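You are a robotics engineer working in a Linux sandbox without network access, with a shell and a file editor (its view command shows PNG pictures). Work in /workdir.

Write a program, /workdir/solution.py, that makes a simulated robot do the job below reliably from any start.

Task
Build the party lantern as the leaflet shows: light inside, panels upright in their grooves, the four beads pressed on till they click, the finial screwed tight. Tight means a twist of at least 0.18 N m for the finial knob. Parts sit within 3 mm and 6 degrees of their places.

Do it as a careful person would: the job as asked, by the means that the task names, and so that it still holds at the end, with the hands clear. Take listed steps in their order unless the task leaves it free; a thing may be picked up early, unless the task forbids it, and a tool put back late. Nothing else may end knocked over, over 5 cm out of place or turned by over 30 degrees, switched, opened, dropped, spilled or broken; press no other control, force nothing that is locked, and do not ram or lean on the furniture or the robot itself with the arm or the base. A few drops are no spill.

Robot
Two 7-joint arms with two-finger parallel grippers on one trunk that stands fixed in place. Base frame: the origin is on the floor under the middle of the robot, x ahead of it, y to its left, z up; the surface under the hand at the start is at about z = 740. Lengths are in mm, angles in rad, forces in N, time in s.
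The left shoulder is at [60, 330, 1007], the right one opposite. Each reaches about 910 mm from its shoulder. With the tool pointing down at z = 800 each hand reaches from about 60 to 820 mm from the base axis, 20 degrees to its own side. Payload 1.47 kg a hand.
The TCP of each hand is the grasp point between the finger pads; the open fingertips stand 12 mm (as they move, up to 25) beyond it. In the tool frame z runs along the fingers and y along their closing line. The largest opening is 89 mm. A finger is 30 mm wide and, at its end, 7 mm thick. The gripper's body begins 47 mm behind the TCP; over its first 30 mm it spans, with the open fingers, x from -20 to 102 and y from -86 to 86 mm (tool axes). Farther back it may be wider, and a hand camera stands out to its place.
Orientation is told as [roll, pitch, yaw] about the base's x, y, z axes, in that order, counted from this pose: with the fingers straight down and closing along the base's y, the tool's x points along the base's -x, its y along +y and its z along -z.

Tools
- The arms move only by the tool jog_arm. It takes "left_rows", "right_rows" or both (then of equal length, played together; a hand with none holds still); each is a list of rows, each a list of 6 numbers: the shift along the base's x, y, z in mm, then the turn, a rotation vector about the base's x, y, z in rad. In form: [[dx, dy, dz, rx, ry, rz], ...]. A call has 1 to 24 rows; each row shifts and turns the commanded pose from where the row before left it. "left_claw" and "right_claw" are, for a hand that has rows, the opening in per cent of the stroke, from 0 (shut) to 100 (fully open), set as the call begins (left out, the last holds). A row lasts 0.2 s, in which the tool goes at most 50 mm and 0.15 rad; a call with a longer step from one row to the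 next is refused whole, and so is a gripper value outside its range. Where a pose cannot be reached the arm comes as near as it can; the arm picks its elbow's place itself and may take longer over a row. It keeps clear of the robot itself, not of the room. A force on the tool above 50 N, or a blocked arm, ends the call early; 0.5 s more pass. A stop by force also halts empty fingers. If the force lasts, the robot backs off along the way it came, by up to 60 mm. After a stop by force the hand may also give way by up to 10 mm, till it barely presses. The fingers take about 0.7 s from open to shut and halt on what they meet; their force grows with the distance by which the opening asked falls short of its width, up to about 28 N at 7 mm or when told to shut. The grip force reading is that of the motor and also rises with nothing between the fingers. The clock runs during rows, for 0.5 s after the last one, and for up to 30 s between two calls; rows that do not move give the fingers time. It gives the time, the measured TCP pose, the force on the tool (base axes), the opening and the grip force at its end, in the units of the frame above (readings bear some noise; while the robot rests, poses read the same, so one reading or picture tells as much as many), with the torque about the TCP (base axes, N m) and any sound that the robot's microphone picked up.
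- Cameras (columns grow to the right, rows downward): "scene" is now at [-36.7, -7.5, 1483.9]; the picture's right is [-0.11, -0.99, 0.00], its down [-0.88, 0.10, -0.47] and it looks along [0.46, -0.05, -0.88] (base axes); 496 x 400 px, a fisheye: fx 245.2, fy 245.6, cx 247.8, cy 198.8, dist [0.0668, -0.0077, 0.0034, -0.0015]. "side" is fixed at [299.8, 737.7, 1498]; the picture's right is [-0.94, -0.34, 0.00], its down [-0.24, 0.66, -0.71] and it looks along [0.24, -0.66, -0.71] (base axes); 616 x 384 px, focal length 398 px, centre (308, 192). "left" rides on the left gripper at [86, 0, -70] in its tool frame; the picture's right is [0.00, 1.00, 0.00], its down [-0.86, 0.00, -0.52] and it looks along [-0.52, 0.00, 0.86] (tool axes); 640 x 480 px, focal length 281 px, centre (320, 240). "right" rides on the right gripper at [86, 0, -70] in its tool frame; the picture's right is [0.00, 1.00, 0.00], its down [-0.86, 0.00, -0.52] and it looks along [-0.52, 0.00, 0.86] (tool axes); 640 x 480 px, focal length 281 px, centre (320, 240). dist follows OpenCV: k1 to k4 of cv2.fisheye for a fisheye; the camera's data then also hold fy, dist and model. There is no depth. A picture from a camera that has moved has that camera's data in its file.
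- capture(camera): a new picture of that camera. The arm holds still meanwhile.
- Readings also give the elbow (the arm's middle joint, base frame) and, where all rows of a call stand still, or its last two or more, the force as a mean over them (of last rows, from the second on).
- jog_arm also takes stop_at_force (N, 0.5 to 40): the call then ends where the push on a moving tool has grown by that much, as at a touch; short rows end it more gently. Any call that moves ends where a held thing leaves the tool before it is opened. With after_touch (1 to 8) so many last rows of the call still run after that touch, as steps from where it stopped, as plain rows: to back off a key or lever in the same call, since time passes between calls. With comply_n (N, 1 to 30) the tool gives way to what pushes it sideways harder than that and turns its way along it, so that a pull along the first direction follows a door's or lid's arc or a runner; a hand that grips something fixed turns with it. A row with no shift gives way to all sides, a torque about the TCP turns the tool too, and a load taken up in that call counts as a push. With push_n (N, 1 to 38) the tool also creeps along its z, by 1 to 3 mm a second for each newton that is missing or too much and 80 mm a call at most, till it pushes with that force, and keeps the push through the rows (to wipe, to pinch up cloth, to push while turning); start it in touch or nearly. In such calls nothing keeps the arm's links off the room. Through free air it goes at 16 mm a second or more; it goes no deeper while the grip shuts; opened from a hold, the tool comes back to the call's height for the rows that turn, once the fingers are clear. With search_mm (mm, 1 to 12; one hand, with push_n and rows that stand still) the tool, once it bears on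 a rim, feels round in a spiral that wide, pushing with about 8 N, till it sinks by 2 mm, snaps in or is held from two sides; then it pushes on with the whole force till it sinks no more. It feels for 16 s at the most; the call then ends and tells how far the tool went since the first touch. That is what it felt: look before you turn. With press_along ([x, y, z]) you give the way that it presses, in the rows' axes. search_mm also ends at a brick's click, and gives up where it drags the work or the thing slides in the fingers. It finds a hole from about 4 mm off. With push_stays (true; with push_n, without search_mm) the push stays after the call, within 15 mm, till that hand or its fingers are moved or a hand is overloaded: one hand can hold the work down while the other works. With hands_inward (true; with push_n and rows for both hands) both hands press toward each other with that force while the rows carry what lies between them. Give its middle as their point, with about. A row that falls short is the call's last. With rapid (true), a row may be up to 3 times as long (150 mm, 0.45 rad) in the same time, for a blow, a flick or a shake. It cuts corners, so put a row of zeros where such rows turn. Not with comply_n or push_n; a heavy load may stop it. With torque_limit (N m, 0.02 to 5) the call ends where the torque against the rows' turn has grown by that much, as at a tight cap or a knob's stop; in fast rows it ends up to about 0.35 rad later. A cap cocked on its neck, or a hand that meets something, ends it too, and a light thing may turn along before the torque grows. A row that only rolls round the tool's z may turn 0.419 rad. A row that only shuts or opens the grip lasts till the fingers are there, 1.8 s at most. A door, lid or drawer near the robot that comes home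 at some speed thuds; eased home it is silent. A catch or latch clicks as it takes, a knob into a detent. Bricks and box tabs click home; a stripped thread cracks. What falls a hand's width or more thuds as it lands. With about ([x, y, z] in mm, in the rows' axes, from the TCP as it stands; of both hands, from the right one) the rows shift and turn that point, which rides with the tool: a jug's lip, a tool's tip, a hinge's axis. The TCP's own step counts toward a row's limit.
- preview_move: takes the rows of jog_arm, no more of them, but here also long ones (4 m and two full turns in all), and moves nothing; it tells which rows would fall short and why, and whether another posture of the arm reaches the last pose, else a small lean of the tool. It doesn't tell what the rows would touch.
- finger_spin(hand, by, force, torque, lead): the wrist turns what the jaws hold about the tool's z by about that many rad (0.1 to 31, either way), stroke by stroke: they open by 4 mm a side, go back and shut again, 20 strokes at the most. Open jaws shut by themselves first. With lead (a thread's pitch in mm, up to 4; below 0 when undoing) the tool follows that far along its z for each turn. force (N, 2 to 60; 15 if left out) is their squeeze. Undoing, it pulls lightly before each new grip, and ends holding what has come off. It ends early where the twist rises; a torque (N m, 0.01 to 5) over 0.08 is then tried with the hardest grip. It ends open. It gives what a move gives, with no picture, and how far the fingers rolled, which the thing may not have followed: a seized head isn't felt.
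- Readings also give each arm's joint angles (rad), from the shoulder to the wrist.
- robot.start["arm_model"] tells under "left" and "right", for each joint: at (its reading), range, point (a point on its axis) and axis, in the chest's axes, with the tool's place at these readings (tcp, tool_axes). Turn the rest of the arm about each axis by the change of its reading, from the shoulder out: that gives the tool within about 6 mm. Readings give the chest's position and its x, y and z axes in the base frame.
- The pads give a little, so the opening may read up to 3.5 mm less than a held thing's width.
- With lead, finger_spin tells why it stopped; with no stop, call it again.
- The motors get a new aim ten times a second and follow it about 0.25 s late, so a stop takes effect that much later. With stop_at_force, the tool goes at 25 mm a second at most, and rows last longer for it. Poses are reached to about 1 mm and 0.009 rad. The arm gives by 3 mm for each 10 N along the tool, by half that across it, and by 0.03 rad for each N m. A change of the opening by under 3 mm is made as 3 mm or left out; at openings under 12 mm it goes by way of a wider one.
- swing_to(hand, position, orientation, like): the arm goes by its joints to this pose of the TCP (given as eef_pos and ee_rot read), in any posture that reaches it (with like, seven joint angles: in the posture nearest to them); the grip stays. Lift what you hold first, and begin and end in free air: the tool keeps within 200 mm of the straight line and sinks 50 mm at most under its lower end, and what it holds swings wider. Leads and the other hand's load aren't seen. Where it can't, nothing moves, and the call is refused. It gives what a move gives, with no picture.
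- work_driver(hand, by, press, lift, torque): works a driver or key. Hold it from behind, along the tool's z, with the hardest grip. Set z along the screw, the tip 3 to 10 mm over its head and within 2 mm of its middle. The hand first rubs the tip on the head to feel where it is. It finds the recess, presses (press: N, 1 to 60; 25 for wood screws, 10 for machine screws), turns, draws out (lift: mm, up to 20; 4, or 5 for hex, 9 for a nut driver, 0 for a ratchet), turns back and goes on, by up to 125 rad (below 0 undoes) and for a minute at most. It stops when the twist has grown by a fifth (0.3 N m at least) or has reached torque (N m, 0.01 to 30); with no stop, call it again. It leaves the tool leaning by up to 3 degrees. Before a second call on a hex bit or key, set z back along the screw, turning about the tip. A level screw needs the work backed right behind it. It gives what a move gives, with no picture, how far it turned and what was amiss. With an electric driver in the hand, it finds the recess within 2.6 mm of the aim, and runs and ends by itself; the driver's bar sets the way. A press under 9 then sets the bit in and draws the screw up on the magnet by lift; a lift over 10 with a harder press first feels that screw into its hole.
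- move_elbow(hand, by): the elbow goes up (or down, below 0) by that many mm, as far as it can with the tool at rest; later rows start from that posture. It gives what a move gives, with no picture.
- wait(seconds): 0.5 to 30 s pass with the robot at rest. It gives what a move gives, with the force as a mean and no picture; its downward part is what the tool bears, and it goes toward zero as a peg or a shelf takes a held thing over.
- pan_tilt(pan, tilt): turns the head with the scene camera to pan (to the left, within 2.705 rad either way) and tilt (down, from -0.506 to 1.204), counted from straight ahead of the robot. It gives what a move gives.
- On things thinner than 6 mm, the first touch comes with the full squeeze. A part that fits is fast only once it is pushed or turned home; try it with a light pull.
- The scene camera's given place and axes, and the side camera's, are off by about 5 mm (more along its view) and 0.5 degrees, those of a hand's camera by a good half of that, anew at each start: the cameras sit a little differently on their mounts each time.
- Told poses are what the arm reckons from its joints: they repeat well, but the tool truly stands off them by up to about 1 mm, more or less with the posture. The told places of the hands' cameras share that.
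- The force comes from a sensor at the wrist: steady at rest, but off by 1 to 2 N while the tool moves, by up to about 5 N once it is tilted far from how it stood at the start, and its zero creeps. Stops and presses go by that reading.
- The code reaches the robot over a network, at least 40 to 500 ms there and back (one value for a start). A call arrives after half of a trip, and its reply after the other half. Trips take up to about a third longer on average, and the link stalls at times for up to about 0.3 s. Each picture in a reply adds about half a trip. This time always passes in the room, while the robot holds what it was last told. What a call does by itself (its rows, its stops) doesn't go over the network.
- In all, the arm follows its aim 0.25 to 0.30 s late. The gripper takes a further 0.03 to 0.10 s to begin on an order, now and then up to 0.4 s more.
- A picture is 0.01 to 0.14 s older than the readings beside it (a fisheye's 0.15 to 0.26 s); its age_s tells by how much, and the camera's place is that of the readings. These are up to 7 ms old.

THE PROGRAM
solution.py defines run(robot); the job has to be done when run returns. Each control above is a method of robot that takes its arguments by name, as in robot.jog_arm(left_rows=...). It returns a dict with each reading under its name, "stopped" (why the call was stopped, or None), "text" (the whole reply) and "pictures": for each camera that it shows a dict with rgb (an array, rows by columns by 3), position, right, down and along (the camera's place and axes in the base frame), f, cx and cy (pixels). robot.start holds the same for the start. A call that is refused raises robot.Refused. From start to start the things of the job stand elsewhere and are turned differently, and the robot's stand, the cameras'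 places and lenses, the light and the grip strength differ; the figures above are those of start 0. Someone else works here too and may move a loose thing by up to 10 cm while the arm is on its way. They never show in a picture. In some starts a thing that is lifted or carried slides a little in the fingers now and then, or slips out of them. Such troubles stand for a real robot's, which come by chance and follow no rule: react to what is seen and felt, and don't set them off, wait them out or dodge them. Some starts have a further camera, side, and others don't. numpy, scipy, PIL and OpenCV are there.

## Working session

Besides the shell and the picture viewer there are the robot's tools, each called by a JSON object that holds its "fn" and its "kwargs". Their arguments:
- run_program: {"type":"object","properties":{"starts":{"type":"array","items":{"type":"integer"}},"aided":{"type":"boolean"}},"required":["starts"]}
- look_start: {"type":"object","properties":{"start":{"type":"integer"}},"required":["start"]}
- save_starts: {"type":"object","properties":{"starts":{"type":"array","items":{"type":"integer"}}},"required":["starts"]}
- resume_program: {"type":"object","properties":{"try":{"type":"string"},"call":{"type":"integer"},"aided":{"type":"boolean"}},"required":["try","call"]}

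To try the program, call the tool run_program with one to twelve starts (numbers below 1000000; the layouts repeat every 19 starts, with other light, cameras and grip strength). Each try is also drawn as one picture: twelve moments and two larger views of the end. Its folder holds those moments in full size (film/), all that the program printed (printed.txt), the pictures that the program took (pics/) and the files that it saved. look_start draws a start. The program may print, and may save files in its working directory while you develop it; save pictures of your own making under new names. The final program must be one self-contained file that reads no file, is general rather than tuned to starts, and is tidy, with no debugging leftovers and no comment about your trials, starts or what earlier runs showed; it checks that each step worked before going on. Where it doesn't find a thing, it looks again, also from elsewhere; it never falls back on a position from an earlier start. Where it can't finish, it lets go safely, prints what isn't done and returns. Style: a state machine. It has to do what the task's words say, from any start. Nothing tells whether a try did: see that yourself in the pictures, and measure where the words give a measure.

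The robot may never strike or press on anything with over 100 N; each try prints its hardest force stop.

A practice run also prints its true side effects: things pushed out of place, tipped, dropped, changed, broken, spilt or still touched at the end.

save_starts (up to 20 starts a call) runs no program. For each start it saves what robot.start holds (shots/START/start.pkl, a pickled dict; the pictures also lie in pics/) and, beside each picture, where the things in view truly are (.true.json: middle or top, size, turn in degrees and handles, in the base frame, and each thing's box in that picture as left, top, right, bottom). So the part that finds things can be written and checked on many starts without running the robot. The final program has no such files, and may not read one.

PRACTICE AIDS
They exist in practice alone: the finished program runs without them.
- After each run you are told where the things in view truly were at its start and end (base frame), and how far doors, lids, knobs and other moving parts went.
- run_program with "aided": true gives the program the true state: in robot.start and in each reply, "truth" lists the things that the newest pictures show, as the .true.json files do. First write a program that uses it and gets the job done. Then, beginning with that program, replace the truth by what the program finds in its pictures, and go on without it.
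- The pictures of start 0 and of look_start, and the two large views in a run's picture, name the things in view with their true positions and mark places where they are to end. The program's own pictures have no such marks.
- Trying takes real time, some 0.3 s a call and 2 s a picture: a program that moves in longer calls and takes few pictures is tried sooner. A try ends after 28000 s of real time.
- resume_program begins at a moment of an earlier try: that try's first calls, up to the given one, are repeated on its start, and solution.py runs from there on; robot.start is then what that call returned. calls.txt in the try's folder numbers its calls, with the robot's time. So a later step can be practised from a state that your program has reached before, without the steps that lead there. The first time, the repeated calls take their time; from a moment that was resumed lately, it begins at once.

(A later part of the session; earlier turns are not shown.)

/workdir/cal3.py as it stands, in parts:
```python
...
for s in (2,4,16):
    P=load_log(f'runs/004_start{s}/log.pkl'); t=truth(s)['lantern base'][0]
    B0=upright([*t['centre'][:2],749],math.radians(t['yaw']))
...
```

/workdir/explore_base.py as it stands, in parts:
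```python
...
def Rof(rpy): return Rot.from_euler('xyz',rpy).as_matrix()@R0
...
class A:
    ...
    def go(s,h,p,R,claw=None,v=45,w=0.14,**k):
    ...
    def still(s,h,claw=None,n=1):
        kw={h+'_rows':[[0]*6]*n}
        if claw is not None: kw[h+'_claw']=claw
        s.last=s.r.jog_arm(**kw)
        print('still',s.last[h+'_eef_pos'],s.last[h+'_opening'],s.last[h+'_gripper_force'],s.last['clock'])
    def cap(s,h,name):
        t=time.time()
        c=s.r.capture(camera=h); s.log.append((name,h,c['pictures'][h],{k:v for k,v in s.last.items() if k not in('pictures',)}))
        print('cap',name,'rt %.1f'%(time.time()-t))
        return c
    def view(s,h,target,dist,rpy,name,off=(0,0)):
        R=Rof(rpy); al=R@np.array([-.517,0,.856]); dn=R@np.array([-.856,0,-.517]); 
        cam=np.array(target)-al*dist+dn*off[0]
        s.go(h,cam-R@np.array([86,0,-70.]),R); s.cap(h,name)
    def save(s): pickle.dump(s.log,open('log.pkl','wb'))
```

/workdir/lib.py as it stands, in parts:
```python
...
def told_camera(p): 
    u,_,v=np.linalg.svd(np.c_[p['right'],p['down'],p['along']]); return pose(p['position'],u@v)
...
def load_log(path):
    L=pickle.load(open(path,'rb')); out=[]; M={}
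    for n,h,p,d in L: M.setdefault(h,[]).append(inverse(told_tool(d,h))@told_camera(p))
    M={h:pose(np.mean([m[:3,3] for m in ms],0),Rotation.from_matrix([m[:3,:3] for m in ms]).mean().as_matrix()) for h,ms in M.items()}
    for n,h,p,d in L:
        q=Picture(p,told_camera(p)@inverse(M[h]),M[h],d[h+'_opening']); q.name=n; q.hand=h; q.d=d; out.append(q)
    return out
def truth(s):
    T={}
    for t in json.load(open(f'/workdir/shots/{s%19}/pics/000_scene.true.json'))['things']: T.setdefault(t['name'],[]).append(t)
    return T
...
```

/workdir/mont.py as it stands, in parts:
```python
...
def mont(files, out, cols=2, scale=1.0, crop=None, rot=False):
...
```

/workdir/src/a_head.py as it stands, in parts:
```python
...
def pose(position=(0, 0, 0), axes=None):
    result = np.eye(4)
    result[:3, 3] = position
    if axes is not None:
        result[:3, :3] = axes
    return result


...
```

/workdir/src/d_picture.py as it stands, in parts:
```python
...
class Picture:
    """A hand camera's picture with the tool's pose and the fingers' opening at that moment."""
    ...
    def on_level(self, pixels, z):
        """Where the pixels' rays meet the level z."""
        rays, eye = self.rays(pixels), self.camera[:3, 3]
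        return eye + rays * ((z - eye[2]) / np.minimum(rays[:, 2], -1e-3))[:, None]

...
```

```bash
cd /workdir && cat > tt.py <<'E'
from lib import *
import sys
for s in (map(int,sys.argv[1:]) if len(sys.argv)>1 else range(19)):
    T=truth(s); f=lambda t:'%d,%d,%d y%d%s'%(*t['centre'],t['yaw'],' t%d'%t['tilt'] if t['tilt']>2 else '')
    print(s,'|'.join(f"{k.split()[-1] if 'roof' not in k else k[0]+'roof'} "+(';'.join(f(t) for t in (v if k in('corner bead',) else v[:1]))) for k,v in T.items()))
E
python3 tt.py
```

```text
0 base 542,142,822 y-88|light 373,-258,768 y118 t23|post 408,293,804 y-88|panel 402,423,799 y-88|frame 586,-42,755 y-88|lroof 420,-36,804 y82|sroof 666,-240,761 y-86 t12|bead 351,305,759 y140;439,371,759 y-100;322,382,749 y68 t90
1 base 435,17,822 y-89|light 317,-345,772 y-120|post 301,169,804 y-89|panel 296,299,799 y-89|frame 478,-167,755 y-89|lroof 289,-192,804 y-95|sroof 458,-361,762 y176|bead 230,244,759 y90;311,135,759 y160;222,60,749 y-90 t90
2 base 450,51,822 y179|light 359,-343,769 y-137 t27|post 360,205,804 y-90|panel 359,335,799 y-90|frame 528,-135,755 y-90|lroof 363,-145,804 y-90|sroof 625,-326,760 y50 t7|bead 344,257,759 y-161;279,113,750 y32;277,189,750 y100
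3 base 435,16,822 y-90|light 286,-380,768 y-84 t20|post 306,171,804 y-90|panel 304,301,799 y-90|frame 463,-191,755 y80|lroof 280,-172,804 y19|sroof 451,-346,762 y6|bead 422,216,759 y59;236,81,759 y95;320,84,759 y-87
4 base 487,3,822 y28|light 459,-374,772 y82|post 375,156,804 y-90|panel 373,286,799 y-90|frame 544,-184,755 y-90|lroof 353,-220,804 y85|sroof 568,-347,762 y75|bead 314,19,759 y106;315,111,759 y-26;318,243,759 y-139
5 base 440,-50,822 y-90|light 224,-388,768 y93 t21|post 310,105,804 y-90|panel 309,235,799 y-90|frame 478,-235,755 y-90|lroof 313,-245,804 y-90|sroof 699,-380,753 y103|bead 395,145,759 y70;227,234,750 y-151;266,171,759 y-4
6 base 542,35,822 y178|light 414,-312,772 y-164|post 418,207,804 y-90|panel 417,337,799 y-90|frame 584,-133,755 y-90|lroof 379,-130,804 y-90|sroof 625,-303,762 y40|bead 333,157,749 y90 t90;437,125,759 y-179;490,247,759 y-1
7 base 440,-50,822 y-90|light 244,-383,772 y25|post 310,105,804 y-90|panel 309,235,799 y-90|frame 499,-222,755 y85|lroof 310,-265,804 y171|sroof 550,-372,762 y-103|bead 275,161,759 y-14;229,162,750 y112;266,100,759 y98
8 base 389,-23,822 y7|light 418,-406,769 y7 t29|post 296,143,804 y-91|panel 296,273,799 y-91|frame 459,-199,755 y-91|lroof 294,-207,804 y-91|sroof 624,-334,753 y-62|bead 367,104,759 y55;274,-100,759 y16;237,159,759 y56
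9 base 491,2,822 y-90|light 381,-299,772 y-15|post 361,157,804 y-90|panel 360,287,799 y-90|frame 529,-183,755 y-90|lroof 364,-193,804 y-90|sroof 598,-337,762 y84|bead 295,-80,759 y63;494,203,759 y170;387,-100,759 y142
10 base 640,0,822 y-90|light 491,-346,772 y-95|post 510,155,804 y-90|panel 509,285,799 y-90|frame 656,-229,755 y-91|lroof 484,-187,804 y85|sroof 738,-387,761 y-121 t9|bead 461,335,759 y25;460,133,759 y81;429,-42,749 y87 t90
11 base 494,17,822 y-23|light 371,-299,772 y2|post 360,155,804 y-90|panel 359,285,799 y-90|frame 525,-204,755 y-90|lroof 372,-187,804 y-90|sroof 679,-394,753 y146|bead 276,-16,750 y176;311,296,759 y-32;326,113,759 y-69
12 base 516,133,822 y-77|light 325,-209,768 y-166 t21|post 410,255,804 y-90|panel 409,385,799 y-90|frame 606,-63,755 y-170|lroof 413,-95,804 y-90|sroof 590,-293,760 y17 t8|bead 451,474,759 y-144;364,209,759 y23;549,294,759 y17
13 base 513,22,822 y82|light 414,-345,772 y-93|post 414,165,804 y-89|panel 411,295,799 y-89|frame 589,-171,755 y-89|lroof 424,-184,804 y-89|sroof 663,-375,761 y104 t9|bead 379,141,759 y-145;330,-9,750 y174;361,211,759 y-84
14 base 427,26,822 y-90|light 328,-293,772 y84|post 295,180,804 y-90|panel 293,310,799 y-90|frame 466,-159,755 y-90|lroof 301,-170,804 y-90|sroof 539,-340,762 y-81|bead 286,23,759 y-176;391,143,759 y165;285,229,759 y145
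15 base 583,10,822 y87|light 571,-362,772 y-70|post 465,120,804 y-90|panel 464,250,799 y-90|frame 652,-208,755 y172|lroof 465,-230,804 y-90|sroof 678,-369,762 y21|bead 379,150,750 y-34;486,322,759 y2;475,-77,759 y-179
16 base 580,83,822 y-92|light 397,-210,772 y148|post 455,242,804 y-92|panel 458,372,799 y-92|frame 612,-103,755 y-92|lroof 447,-108,804 y-92|sroof 643,-309,761 y152 t8|bead 439,-13,759 y122;398,82,759 y63;495,189,759 y-43
17 base 453,88,822 y178|light 412,-297,772 y-70|post 358,211,804 y-88|panel 352,341,799 y-88|frame 537,-123,755 y-88|lroof 343,-162,804 y-176|sroof 578,-288,762 y-100|bead 317,275,759 y-137;294,60,759 y-93;404,266,759 y104
18 base 436,32,822 y-21|light 322,-323,772 y-13|post 310,155,804 y-90|panel 309,285,799 y-90|frame 518,-163,755 y1|lroof 283,-174,804 y-90|sroof 519,-369,762 y168|bead 307,364,759 y-122;286,263,759 y4;227,184,750 y123
```

```bash
cd /workdir && python3 mont.py v/a.png shots/9/pics/000_left.png shots/9/pics/000_right.png -c 2; ls shots/9/pics
```

```text
000_left.json
000_left.png
000_left.true.json
000_right.json
000_right.png
000_right.true.json
000_scene.json
000_scene.png
000_scene.true.json
000_side.json
000_side.png
000_side.true.json
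```

View /workdir/v/a.png

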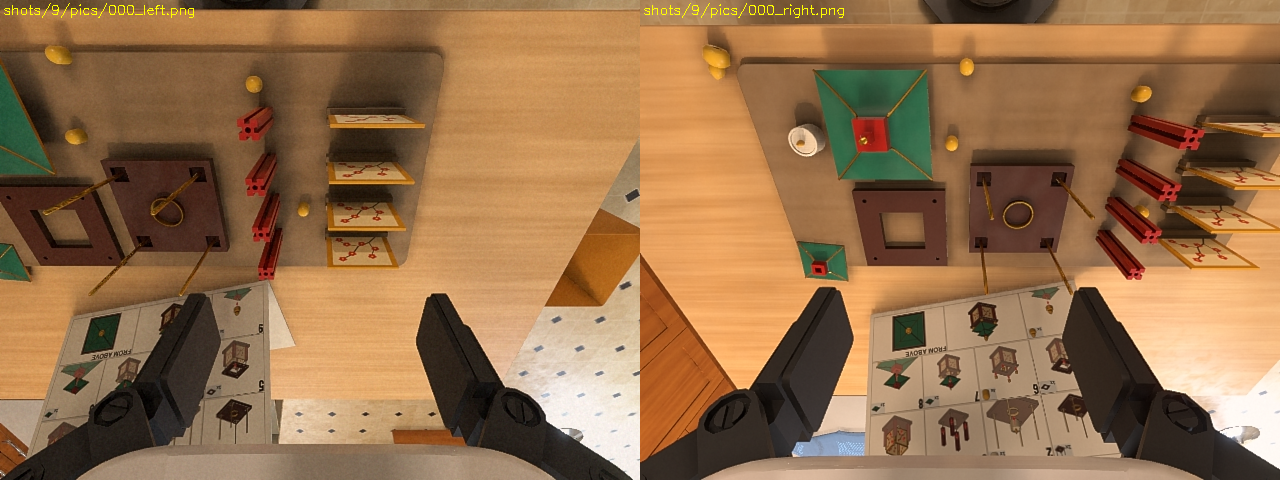

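```bash
cd /workdir && python3 - <<'E'
from lib import *
s=pickle.load(open('shots/9/start.pkl','rb'))
p=s['pictures']['right']; q=Picture(p,told_camera(p),np.eye(4),88)
print(q.on_level([[75,56],[77,72]],753))
E
cat > ex1.py <<'E'
def Rx(a): return Rot.from_rotvec([a,0,0]).as_matrix()
def run(robot):
    a=A(robot); pi=math.pi
    T={}
    for t in robot.start['truth']: T.setdefault(t['name'],[]).append((np.array(t['centre']),math.radians(t['yaw'])))
    def yaws(h,p,ys,claw=None):
        p0=a.pose(h)[0]
        for k,y in enumerate(ys): a.go(h,p0+(np.array(p)-p0)*(k+1)/len(ys),Rof([0,0,y]),claw)
    B=T['lantern base'][0][0].copy(); B[2]=790
    try:
        a.go('right',[350,-380,1080],Rof([0,0,-0.3]))
        for rpy,d in (([0,0,0],270),([0,0.1,1.57],260)): a.view('left',B,d,rpy,'base',(20,0))
        a.go('left',a.pose('left')[0]+[0,0,30],Rof([0,0,3])); a.view('left',B,260,[0,.1,4.4],'base',(20,0))
        a.go('left',[400,380,1080],Rof([0,0,4.71]))
        for rpy,d in (([0,0,0],270),([0,0.1,-1.57],260)): a.view('right',B,d,rpy,'base',(20,0))
        F=np.array([FX,FY,753.])
        a.go('right',[330,-380,1000],Rof([0,0,-1.57]))
        for rpy,d in (([0,0,-1.57],170),([0,-.5,-1.57],150),([0,0,-2.8],170),([0,0,-4.2],170)): a.view('right',F,d,rpy,'finial',(0,0))
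        yaws('right',[400,-330,1000],[-2,0])
        a.go('left',[420,130,960],Rx(-1.2)@Rof([0,0,4.71]))
        def show(h,name,grip,yaw,claw,up=200):
            o='left' if h=='right' else 'right'; sg=1 if h=='right' else -1
            R=Rof([0,0,yaw]); grip=np.array(grip,float)
            a.go(h,[grip[0],grip[1],960],R,claw); a.go(h,grip+[0,0,60],R); a.cap(h,name+'_over'); a.go(h,grip,R,v=15); a.cap(h,name+'_at')
            a.still(h,0); a.go(h,grip+[0,0,20],R,v=10); a.go(h,grip+[0,0,up],R); a.cap(h,name+'_held')
            z=1000+{'lroof':40,'post':40,'panel':40}.get(name,0)
            a.go(h,[420,-sg*(40 if name in('lroof','frame') else -15),z+(40 if name=='frame' else 0)],R); a.cap(o,name+'_show')
            a.go(h,[420,-sg*(70 if name in('lroof','frame','post','panel') else 5),z],Rx(sg*.7)@R); a.cap(o,name+'_show')
            a.go(h,[420,-sg*(70 if name in('lroof','frame','post','panel') else 5),z-30],Rx(sg*1.1)@R); a.cap(o,name+'_show'); a.cap(h,name+'_held')
            a.go(h,[420,-sg*100,z],R); a.go(h,grip+[0,0,up],R); a.go(h,grip+[0,0,15],R); a.go(h,grip+[0,0,.5],R,v=5,stop_at_force=6)
            print(name,a.last[h+'_opening'],a.last[h+'_wrist_force']); a.still(h,claw); a.go(h,[grip[0],grip[1],960],R); a.save()
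        c,y=T['large roof'][0]; show('right','lroof',[c[0],c[1],826],0,80)
        c,y=T['small roof'][0]; show('right','sroof',[c[0],c[1],786],math.radians(-6),60)
        c,y=T['battery light'][0]; show('right','light',[c[0],c[1],781],-1.57,70)
        c,y=T['top frame'][0]; show('right','frame',[c[0],c[1]-52,773],0,65)
        a.go('left',[420,330,1050],Rof([0,0,4.71])); yaws('left',[400,300,1000],[2.3,0])
        yaws('right',[420,-330,1050],[-2.3,-4.71]); a.go('right',[420,-130,960],Rx(1.2)@Rof([0,0,-4.71]))
        c,y=T['lantern post'][0]; show('left','post',[c[0],c[1],862],0,50,up=130)
        c,y=T['blossom panel'][0]; show('left','panel',[c[0],c[1],850],1.57,28,up=140)
        show('left','bead',[BX,BY,778],0,45)
    finally: a.save()
E
python3 - <<'E'
from lib import *
s=pickle.load(open('shots/9/start.pkl','rb'))
p=s['pictures']['left']; q=Picture(p,told_camera(p),np.eye(4),88)
print(q.on_level([[254,84],[77,136],[304,209]],759))
E
```

```text
[[ 280.81 -389.88  753.  ]
 [ 297.81 -394.97  753.  ]]
[[331.95 149.36 759.  ]
 [392.21 -91.25 759.  ]
 [497.76 205.25 759.  ]]
```

```bash
cd /workdir && sed -e 's/FX/286/; s/FY/-391/; s/BX/295/; s/BY/-80/' ex1.py > /tmp/e.py && sed -e "s/print('go'.*/if s.last['stopped'] or np.abs(p1-p).max()>3: print('go',h,np.round(p,1),np.round(p1-p,1),s.last['stopped'],s.last['clock'])/; s/^ *print('cap'.*//; s/^ *print('still'.*//" explore_base.py > /tmp/b.py && cat /tmp/b.py /tmp/e.py > solution.py && python3 -c "import ast;ast.parse(open('solution.py').read())"
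```

```text
(no output)
```

{"fn": "run_program", "kwargs": {"starts": [9], "aided": true}}

```text
start 9: the program ran to its end; ended at 287 s after 185 calls; force stops 0; side effects: none; picture: runs/005_start9/film.png
truly, at the start (base frame, mm): lantern base middle [491.0, 2.0, 822.0], turned -90.0 degrees; battery light middle [381.0, -299.0, 772.0], turned -15.0 degrees; lantern post middle [361.0, 157.0, 804.0], turned -90.0 degrees; lantern post middle [421.0, 157.0, 804.0], turned -90.0 degrees; lantern post middle [481.0, 157.0, 804.0], turned -90.0 degrees; lantern post middle [541.0, 157.0, 804.0], turned -90.0 degrees; blossom panel middle [360.0, 287.0, 799.0], turned -90.0 degrees; blossom panel middle [420.0, 287.0, 799.0], turned -90.0 degrees; blossom panel middle [480.0, 287.0, 799.0], turned -90.0 degrees; blossom panel middle [540.0, 287.0, 799.0], turned -90.0 degrees; top frame middle [529.0, -183.0, 755.0], turned -90.0 degrees; large roof middle [364.0, -193.0, 804.0], turned -90.0 degrees; small roof middle [598.0, -337.0, 762.0], turned 84.0 degrees; corner bead middle [295.0, -80.0, 759.0], turned 63.0 degrees; corner bead middle [494.0, 203.0, 759.0], turned 170.0 degrees; corner bead middle [387.0, -100.0, 759.0], turned 142.0 degrees
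truly, at the end (base frame, mm): lantern base middle [491.0, 2.0, 822.0], turned -90.0 degrees; battery light middle [472.0, -296.0, 772.0], turned -15.0 degrees; lantern post middle [362.0, 158.0, 804.0], turned -90.0 degrees; lantern post middle [421.0, 157.0, 804.0], turned -90.0 degrees; lantern post middle [481.0, 157.0, 804.0], turned -90.0 degrees; lantern post middle [541.0, 157.0, 804.0], turned -90.0 degrees; blossom panel middle [361.0, 287.0, 799.0], turned -90.0 degrees; blossom panel middle [421.0, 287.0, 799.0], turned -90.0 degrees; blossom panel middle [481.0, 287.0, 799.0], turned -90.0 degrees; blossom panel middle [541.0, 287.0, 799.0], turned -90.0 degrees; top frame middle [529.0, -194.0, 755.0], turned -90.0 degrees; large roof middle [363.0, -193.0, 804.0], turned -90.0 degrees; small roof middle [598.0, -337.0, 762.0], turned 84.0 degrees; corner bead middle [294.0, -80.0, 759.0], turned 63.0 degrees; corner bead middle [387.0, -100.0, 759.0], turned 142.0 degrees; corner bead middle [325.0, 147.0, 759.0], turned 117.0 degrees
go right [ 364.  -193.   826.5] [0.5 0.1 2. ] stopped in row 3 (right hand): the force on the tool changed by as much as was asked; the commanded pose now lies on the row's line, as far along as the tool got 80.8
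lroof 35.9 [0.3, -0.7, 0.5]
sroof 21.8 [0.3, -0.3, 0.5]
light 0.0 [0.2, -0.3, 0.4]
go right [ 529. -235.  973.] [ 0.3  0.3 -8.1] stopped in row 5 (right hand): the held thing left the tool; the commanded pose is now the measured one 157.3
go right [ 529.  -235.   773.5] [ 0.2 -0.7 11.4] stopped in row 3 (right hand): the force on the tool changed by as much as was asked; the commanded pose now lies on the row's line, as far along as the tool got 172.8
frame 0.0 [0.1, -0.2, 0.8]
post 19.9 [0.0, -0.8, 0.6]
go left [360. 287. 865.] [2.  0.5 4.1] None 250.6
go left [360.  287.  850.5] [ 1.9  0.6 18.5] stopped in row 2 (left hand): the force on the tool changed by as much as was asked; the commanded pose now lies on the row's line, as far along as the tool got 251.9
panel 3.5 [0.4, 0.3, 1.3]
bead 17.6 [0.1, 0.3, 0.5]
```

```bash
cd /workdir && cat > show.py <<'E'
from lib import *
import sys
P=load_log(sys.argv[1]+'/log.pkl'); pats=sys.argv[2].split(','); ims=[]
for i,p in enumerate(P):
    if any(p.name.startswith(x) for x in pats):
        im=np.ascontiguousarray((255*(p.rgb/255)**.8).astype('u1')[::-1,::-1]); cv2.putText(im,f'{i} {p.name} {p.hand} {p.opening}',(3,470),0,.6,(255,255,0),1); ims.append(im)
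mont(ims,'v/a.png',int(sys.argv[3]) if len(sys.argv)>3 else 3,float(sys.argv[4]) if len(sys.argv)>4 else 1)
E
python3 show.py runs/005_start9 lroof_s,sroof_s,frame_h,frame_at
```

```text
(no output)
```

View /workdir/v/a.png

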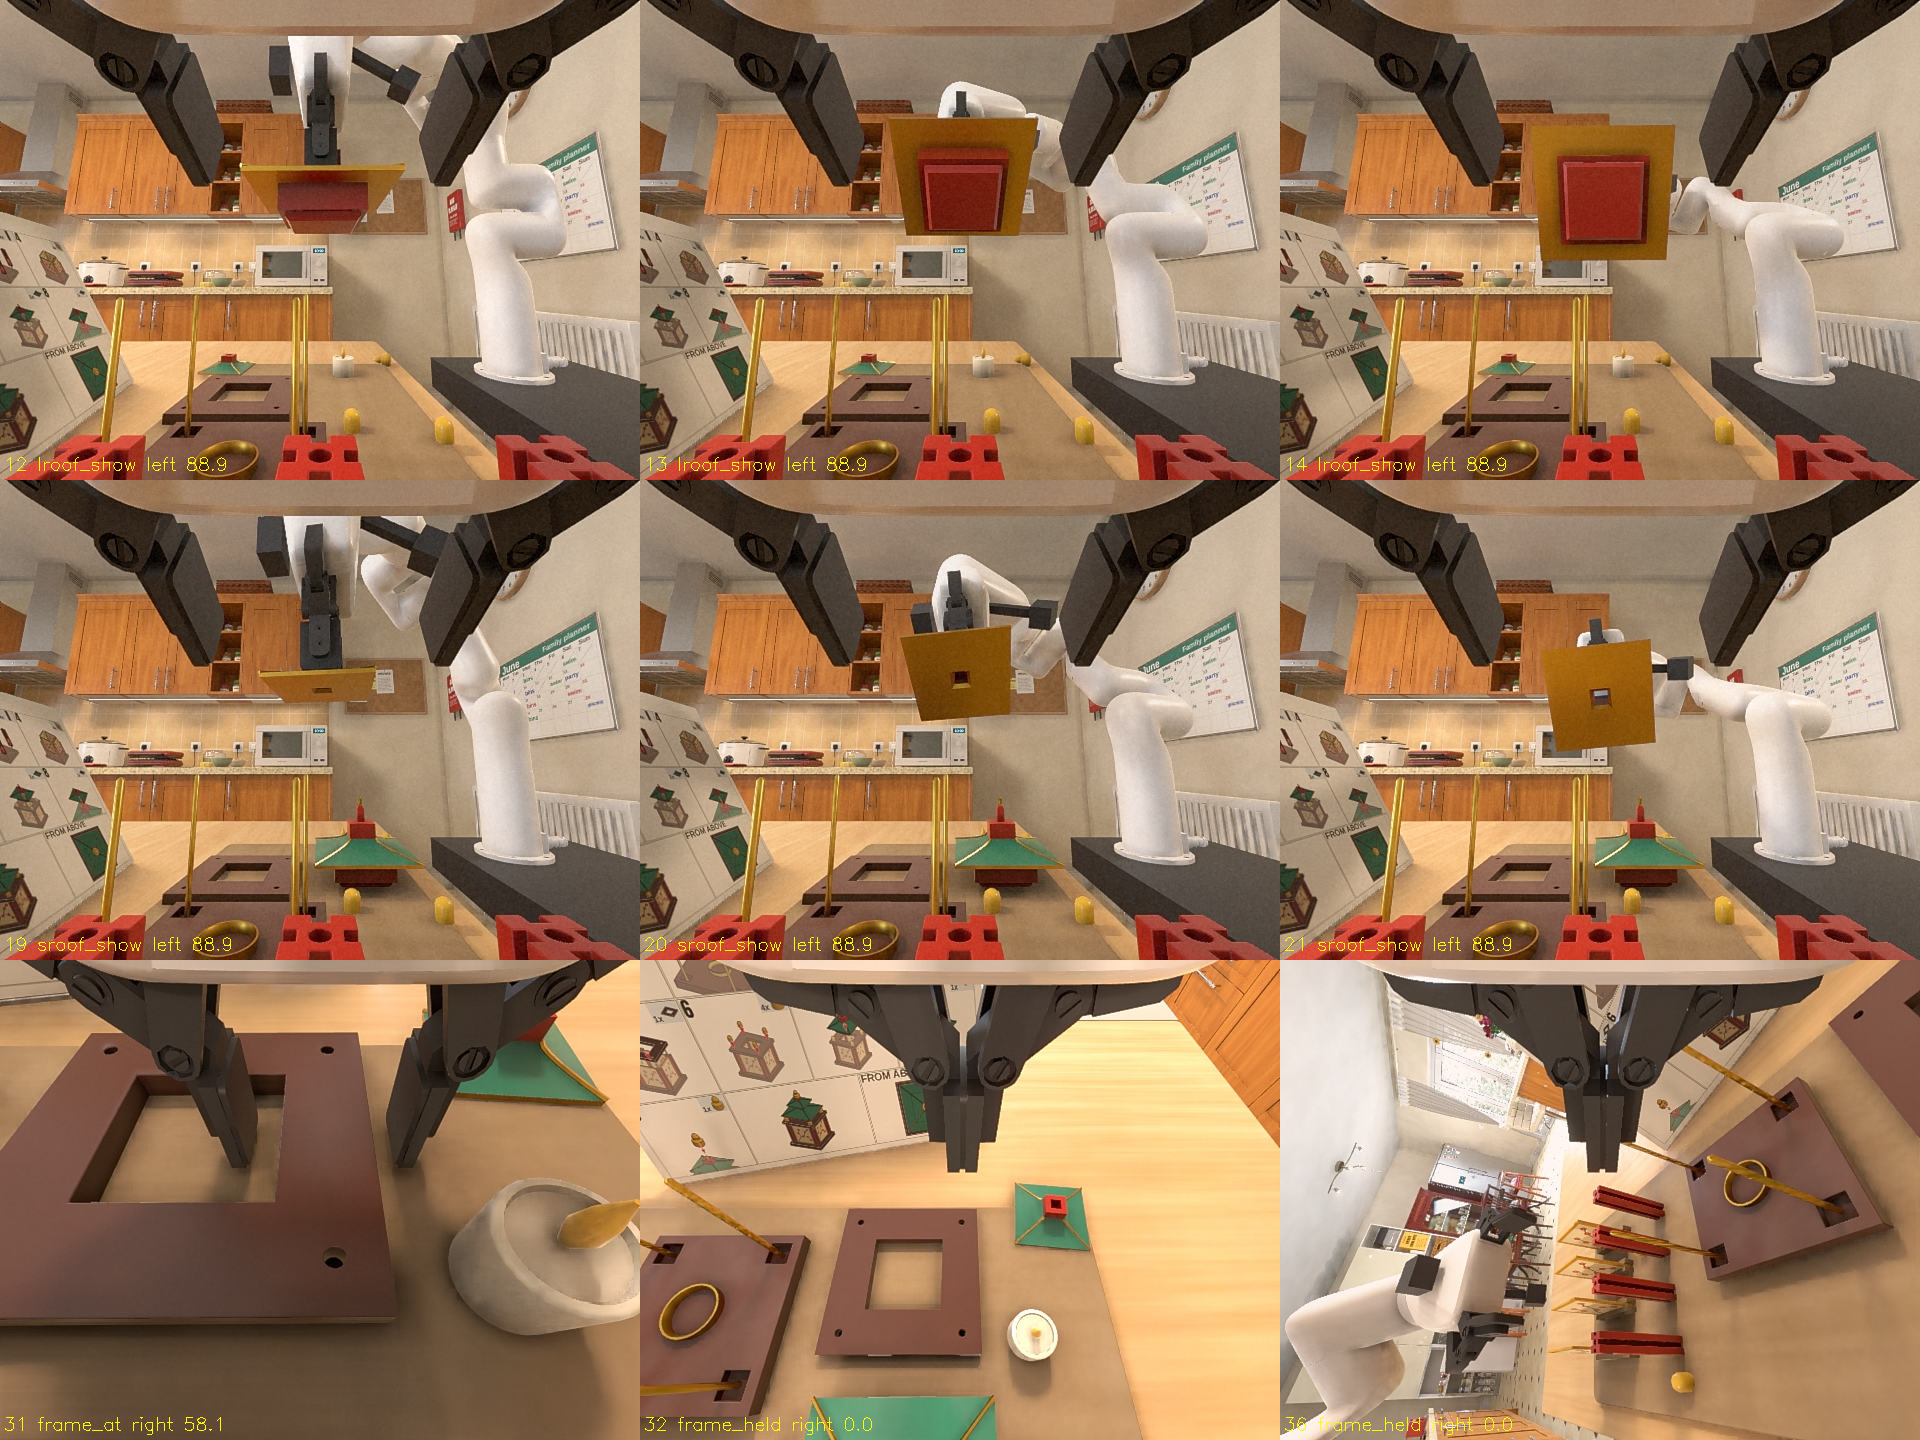

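```bash
cd /workdir && python3 show.py runs/005_start9 post_s,panel_s,bead_s,post_at,panel_at,bead_at 4 .78; cp v/a.png v/b.png;  python3 show.py runs/005_start9 finial,post_h,panel_h,bead_h,lroof_h,sroof_h 4 .78
```

```text
(no output)
```

View /workdir/v/b.png

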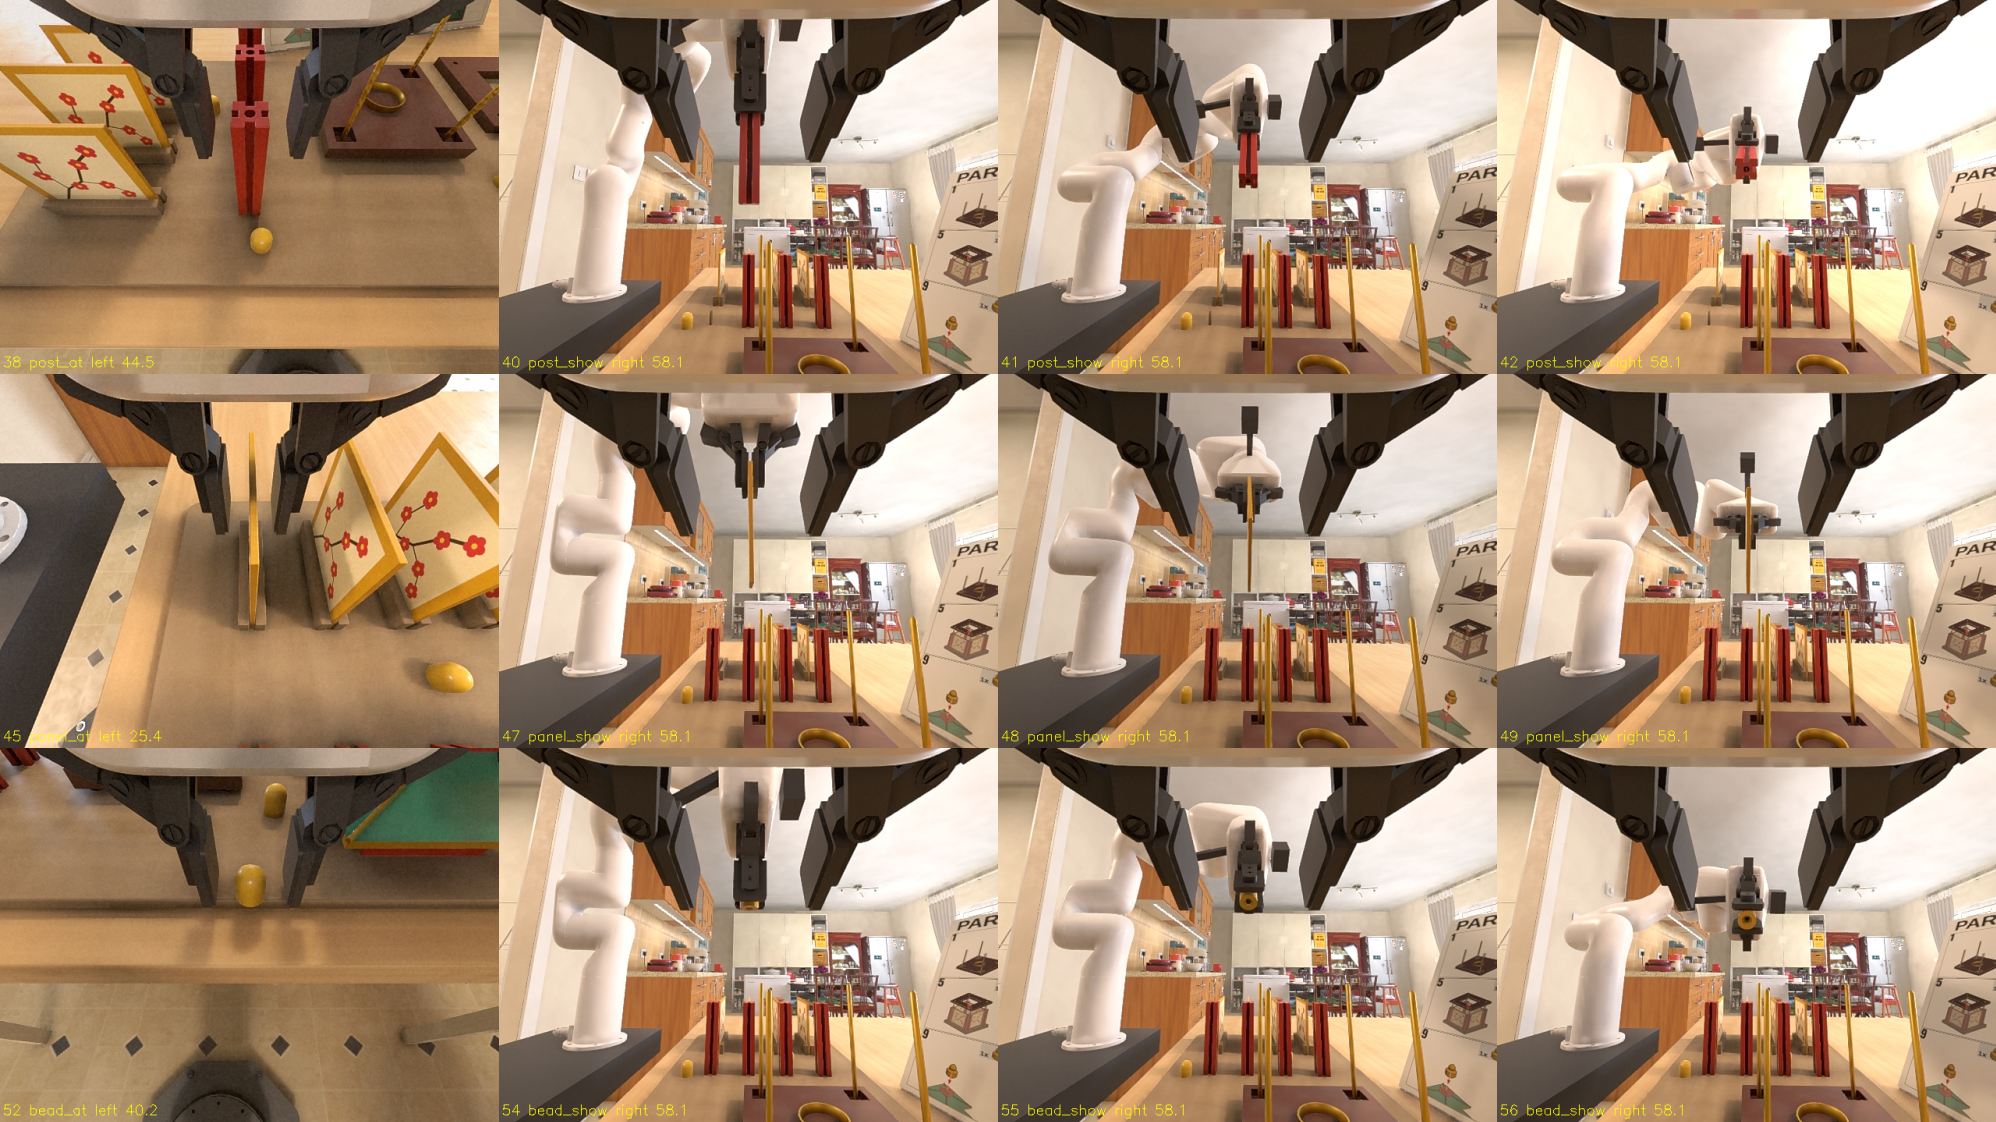

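View /workdir/v/a.png

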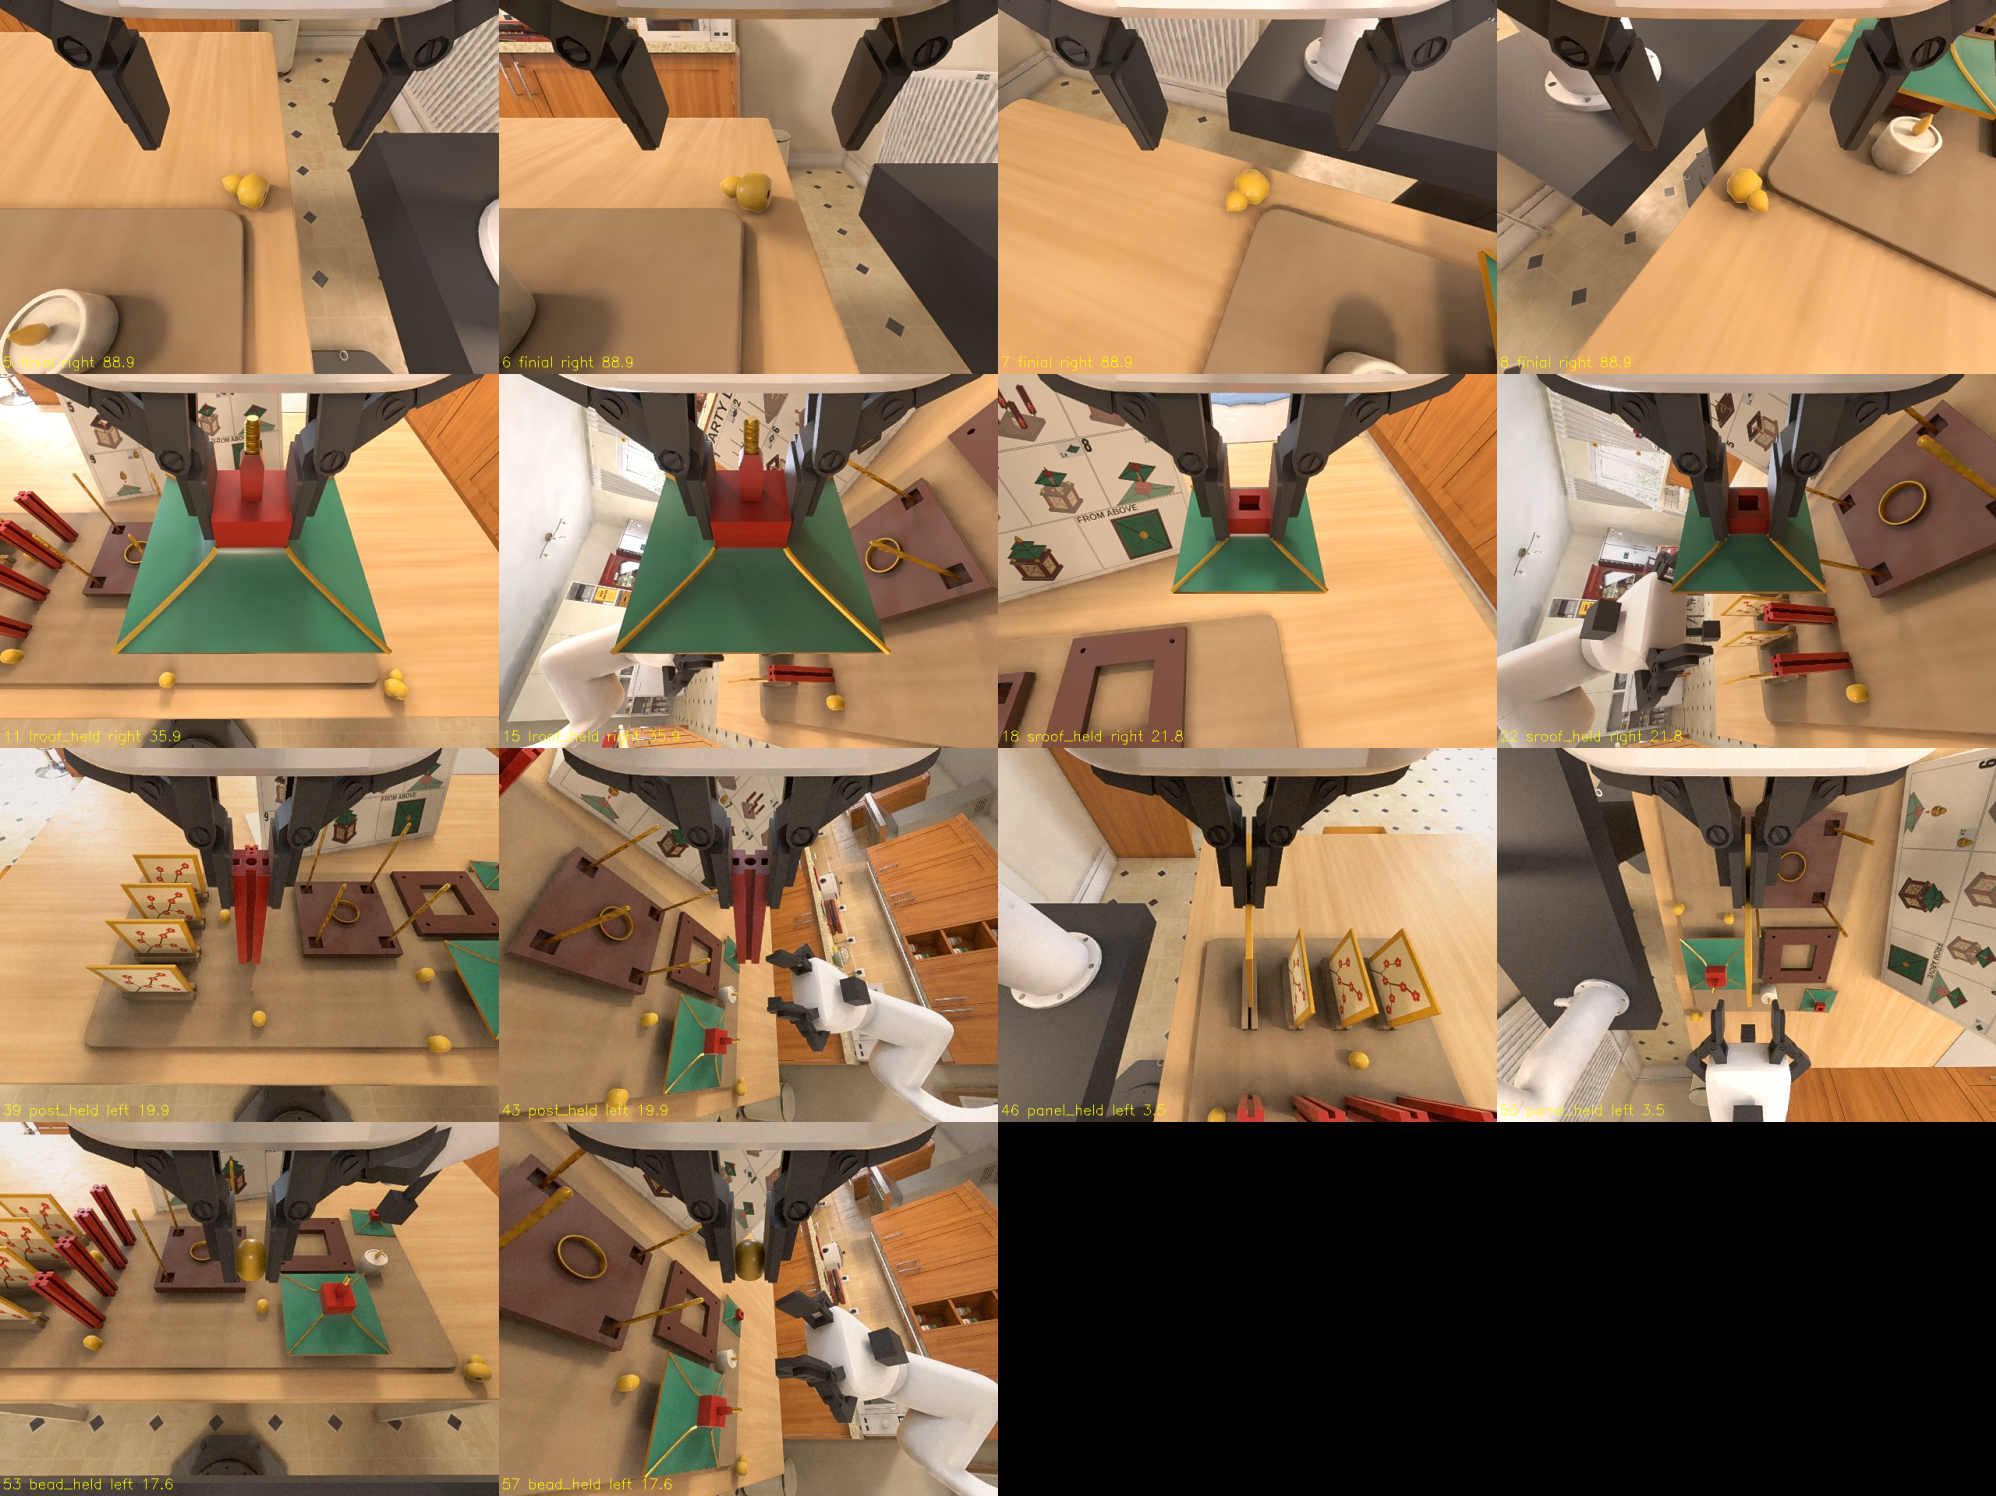

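```bash
cd /workdir && cat > zz.py <<'E'
from lib import *
def zoom(p,cx,cy,h,size=400,g=0.65):
    im=np.ascontiguousarray(p.rgb[::-1,::-1]); cx,cy=int(cx),int(cy)
    im=cv2.copyMakeBorder(im,200,200,200,200,cv2.BORDER_CONSTANT)[cy+200-h:cy+200+h,cx+200-h:cx+200+h]
    return cv2.resize((255*(im/255)**g).astype('u1'),(size,size),interpolation=cv2.INTER_CUBIC)
E
python3 -c "
from zz import *
P=load_log('runs/005_start9/log.pkl')
mont([zoom(P[41],322,225,25),zoom(P[42],320,210,25),zoom(P[56],320,220,22),zoom(P[55],320,195,22),zoom(P[39],325,300,30),
zoom(P[47],323,250,30),zoom(P[45],325,300,40),zoom(P[12],325,200,50),zoom(P[21],320,215,25),zoom(P[31],360,310,60),
zoom(P[6],320,245,40),zoom(P[11],322,110,70),zoom(P[19],360,365,65),zoom(P[12],345,365,25),zoom(P[49],322,265,25)],'v/a.png',5)"; sed -n 88,104p runs/005_start9/calls.txt
```

```text
88 140.9 s jog_arm
89 143.1 s jog_arm
90 144.7 s jog_arm
91 146.2 s jog_arm
92 149.4 s jog_arm
93 150.8 s jog_arm
94 151.0 s capture
95 152.9 s jog_arm
96 153.1 s capture
97 154.4 s jog_arm
98 155.6 s jog_arm
99 157.3 s jog_arm
100 157.5 s capture
101 159.6 s jog_arm
102 159.8 s capture
103 161.9 s jog_arm
104 162.1 s capture
```

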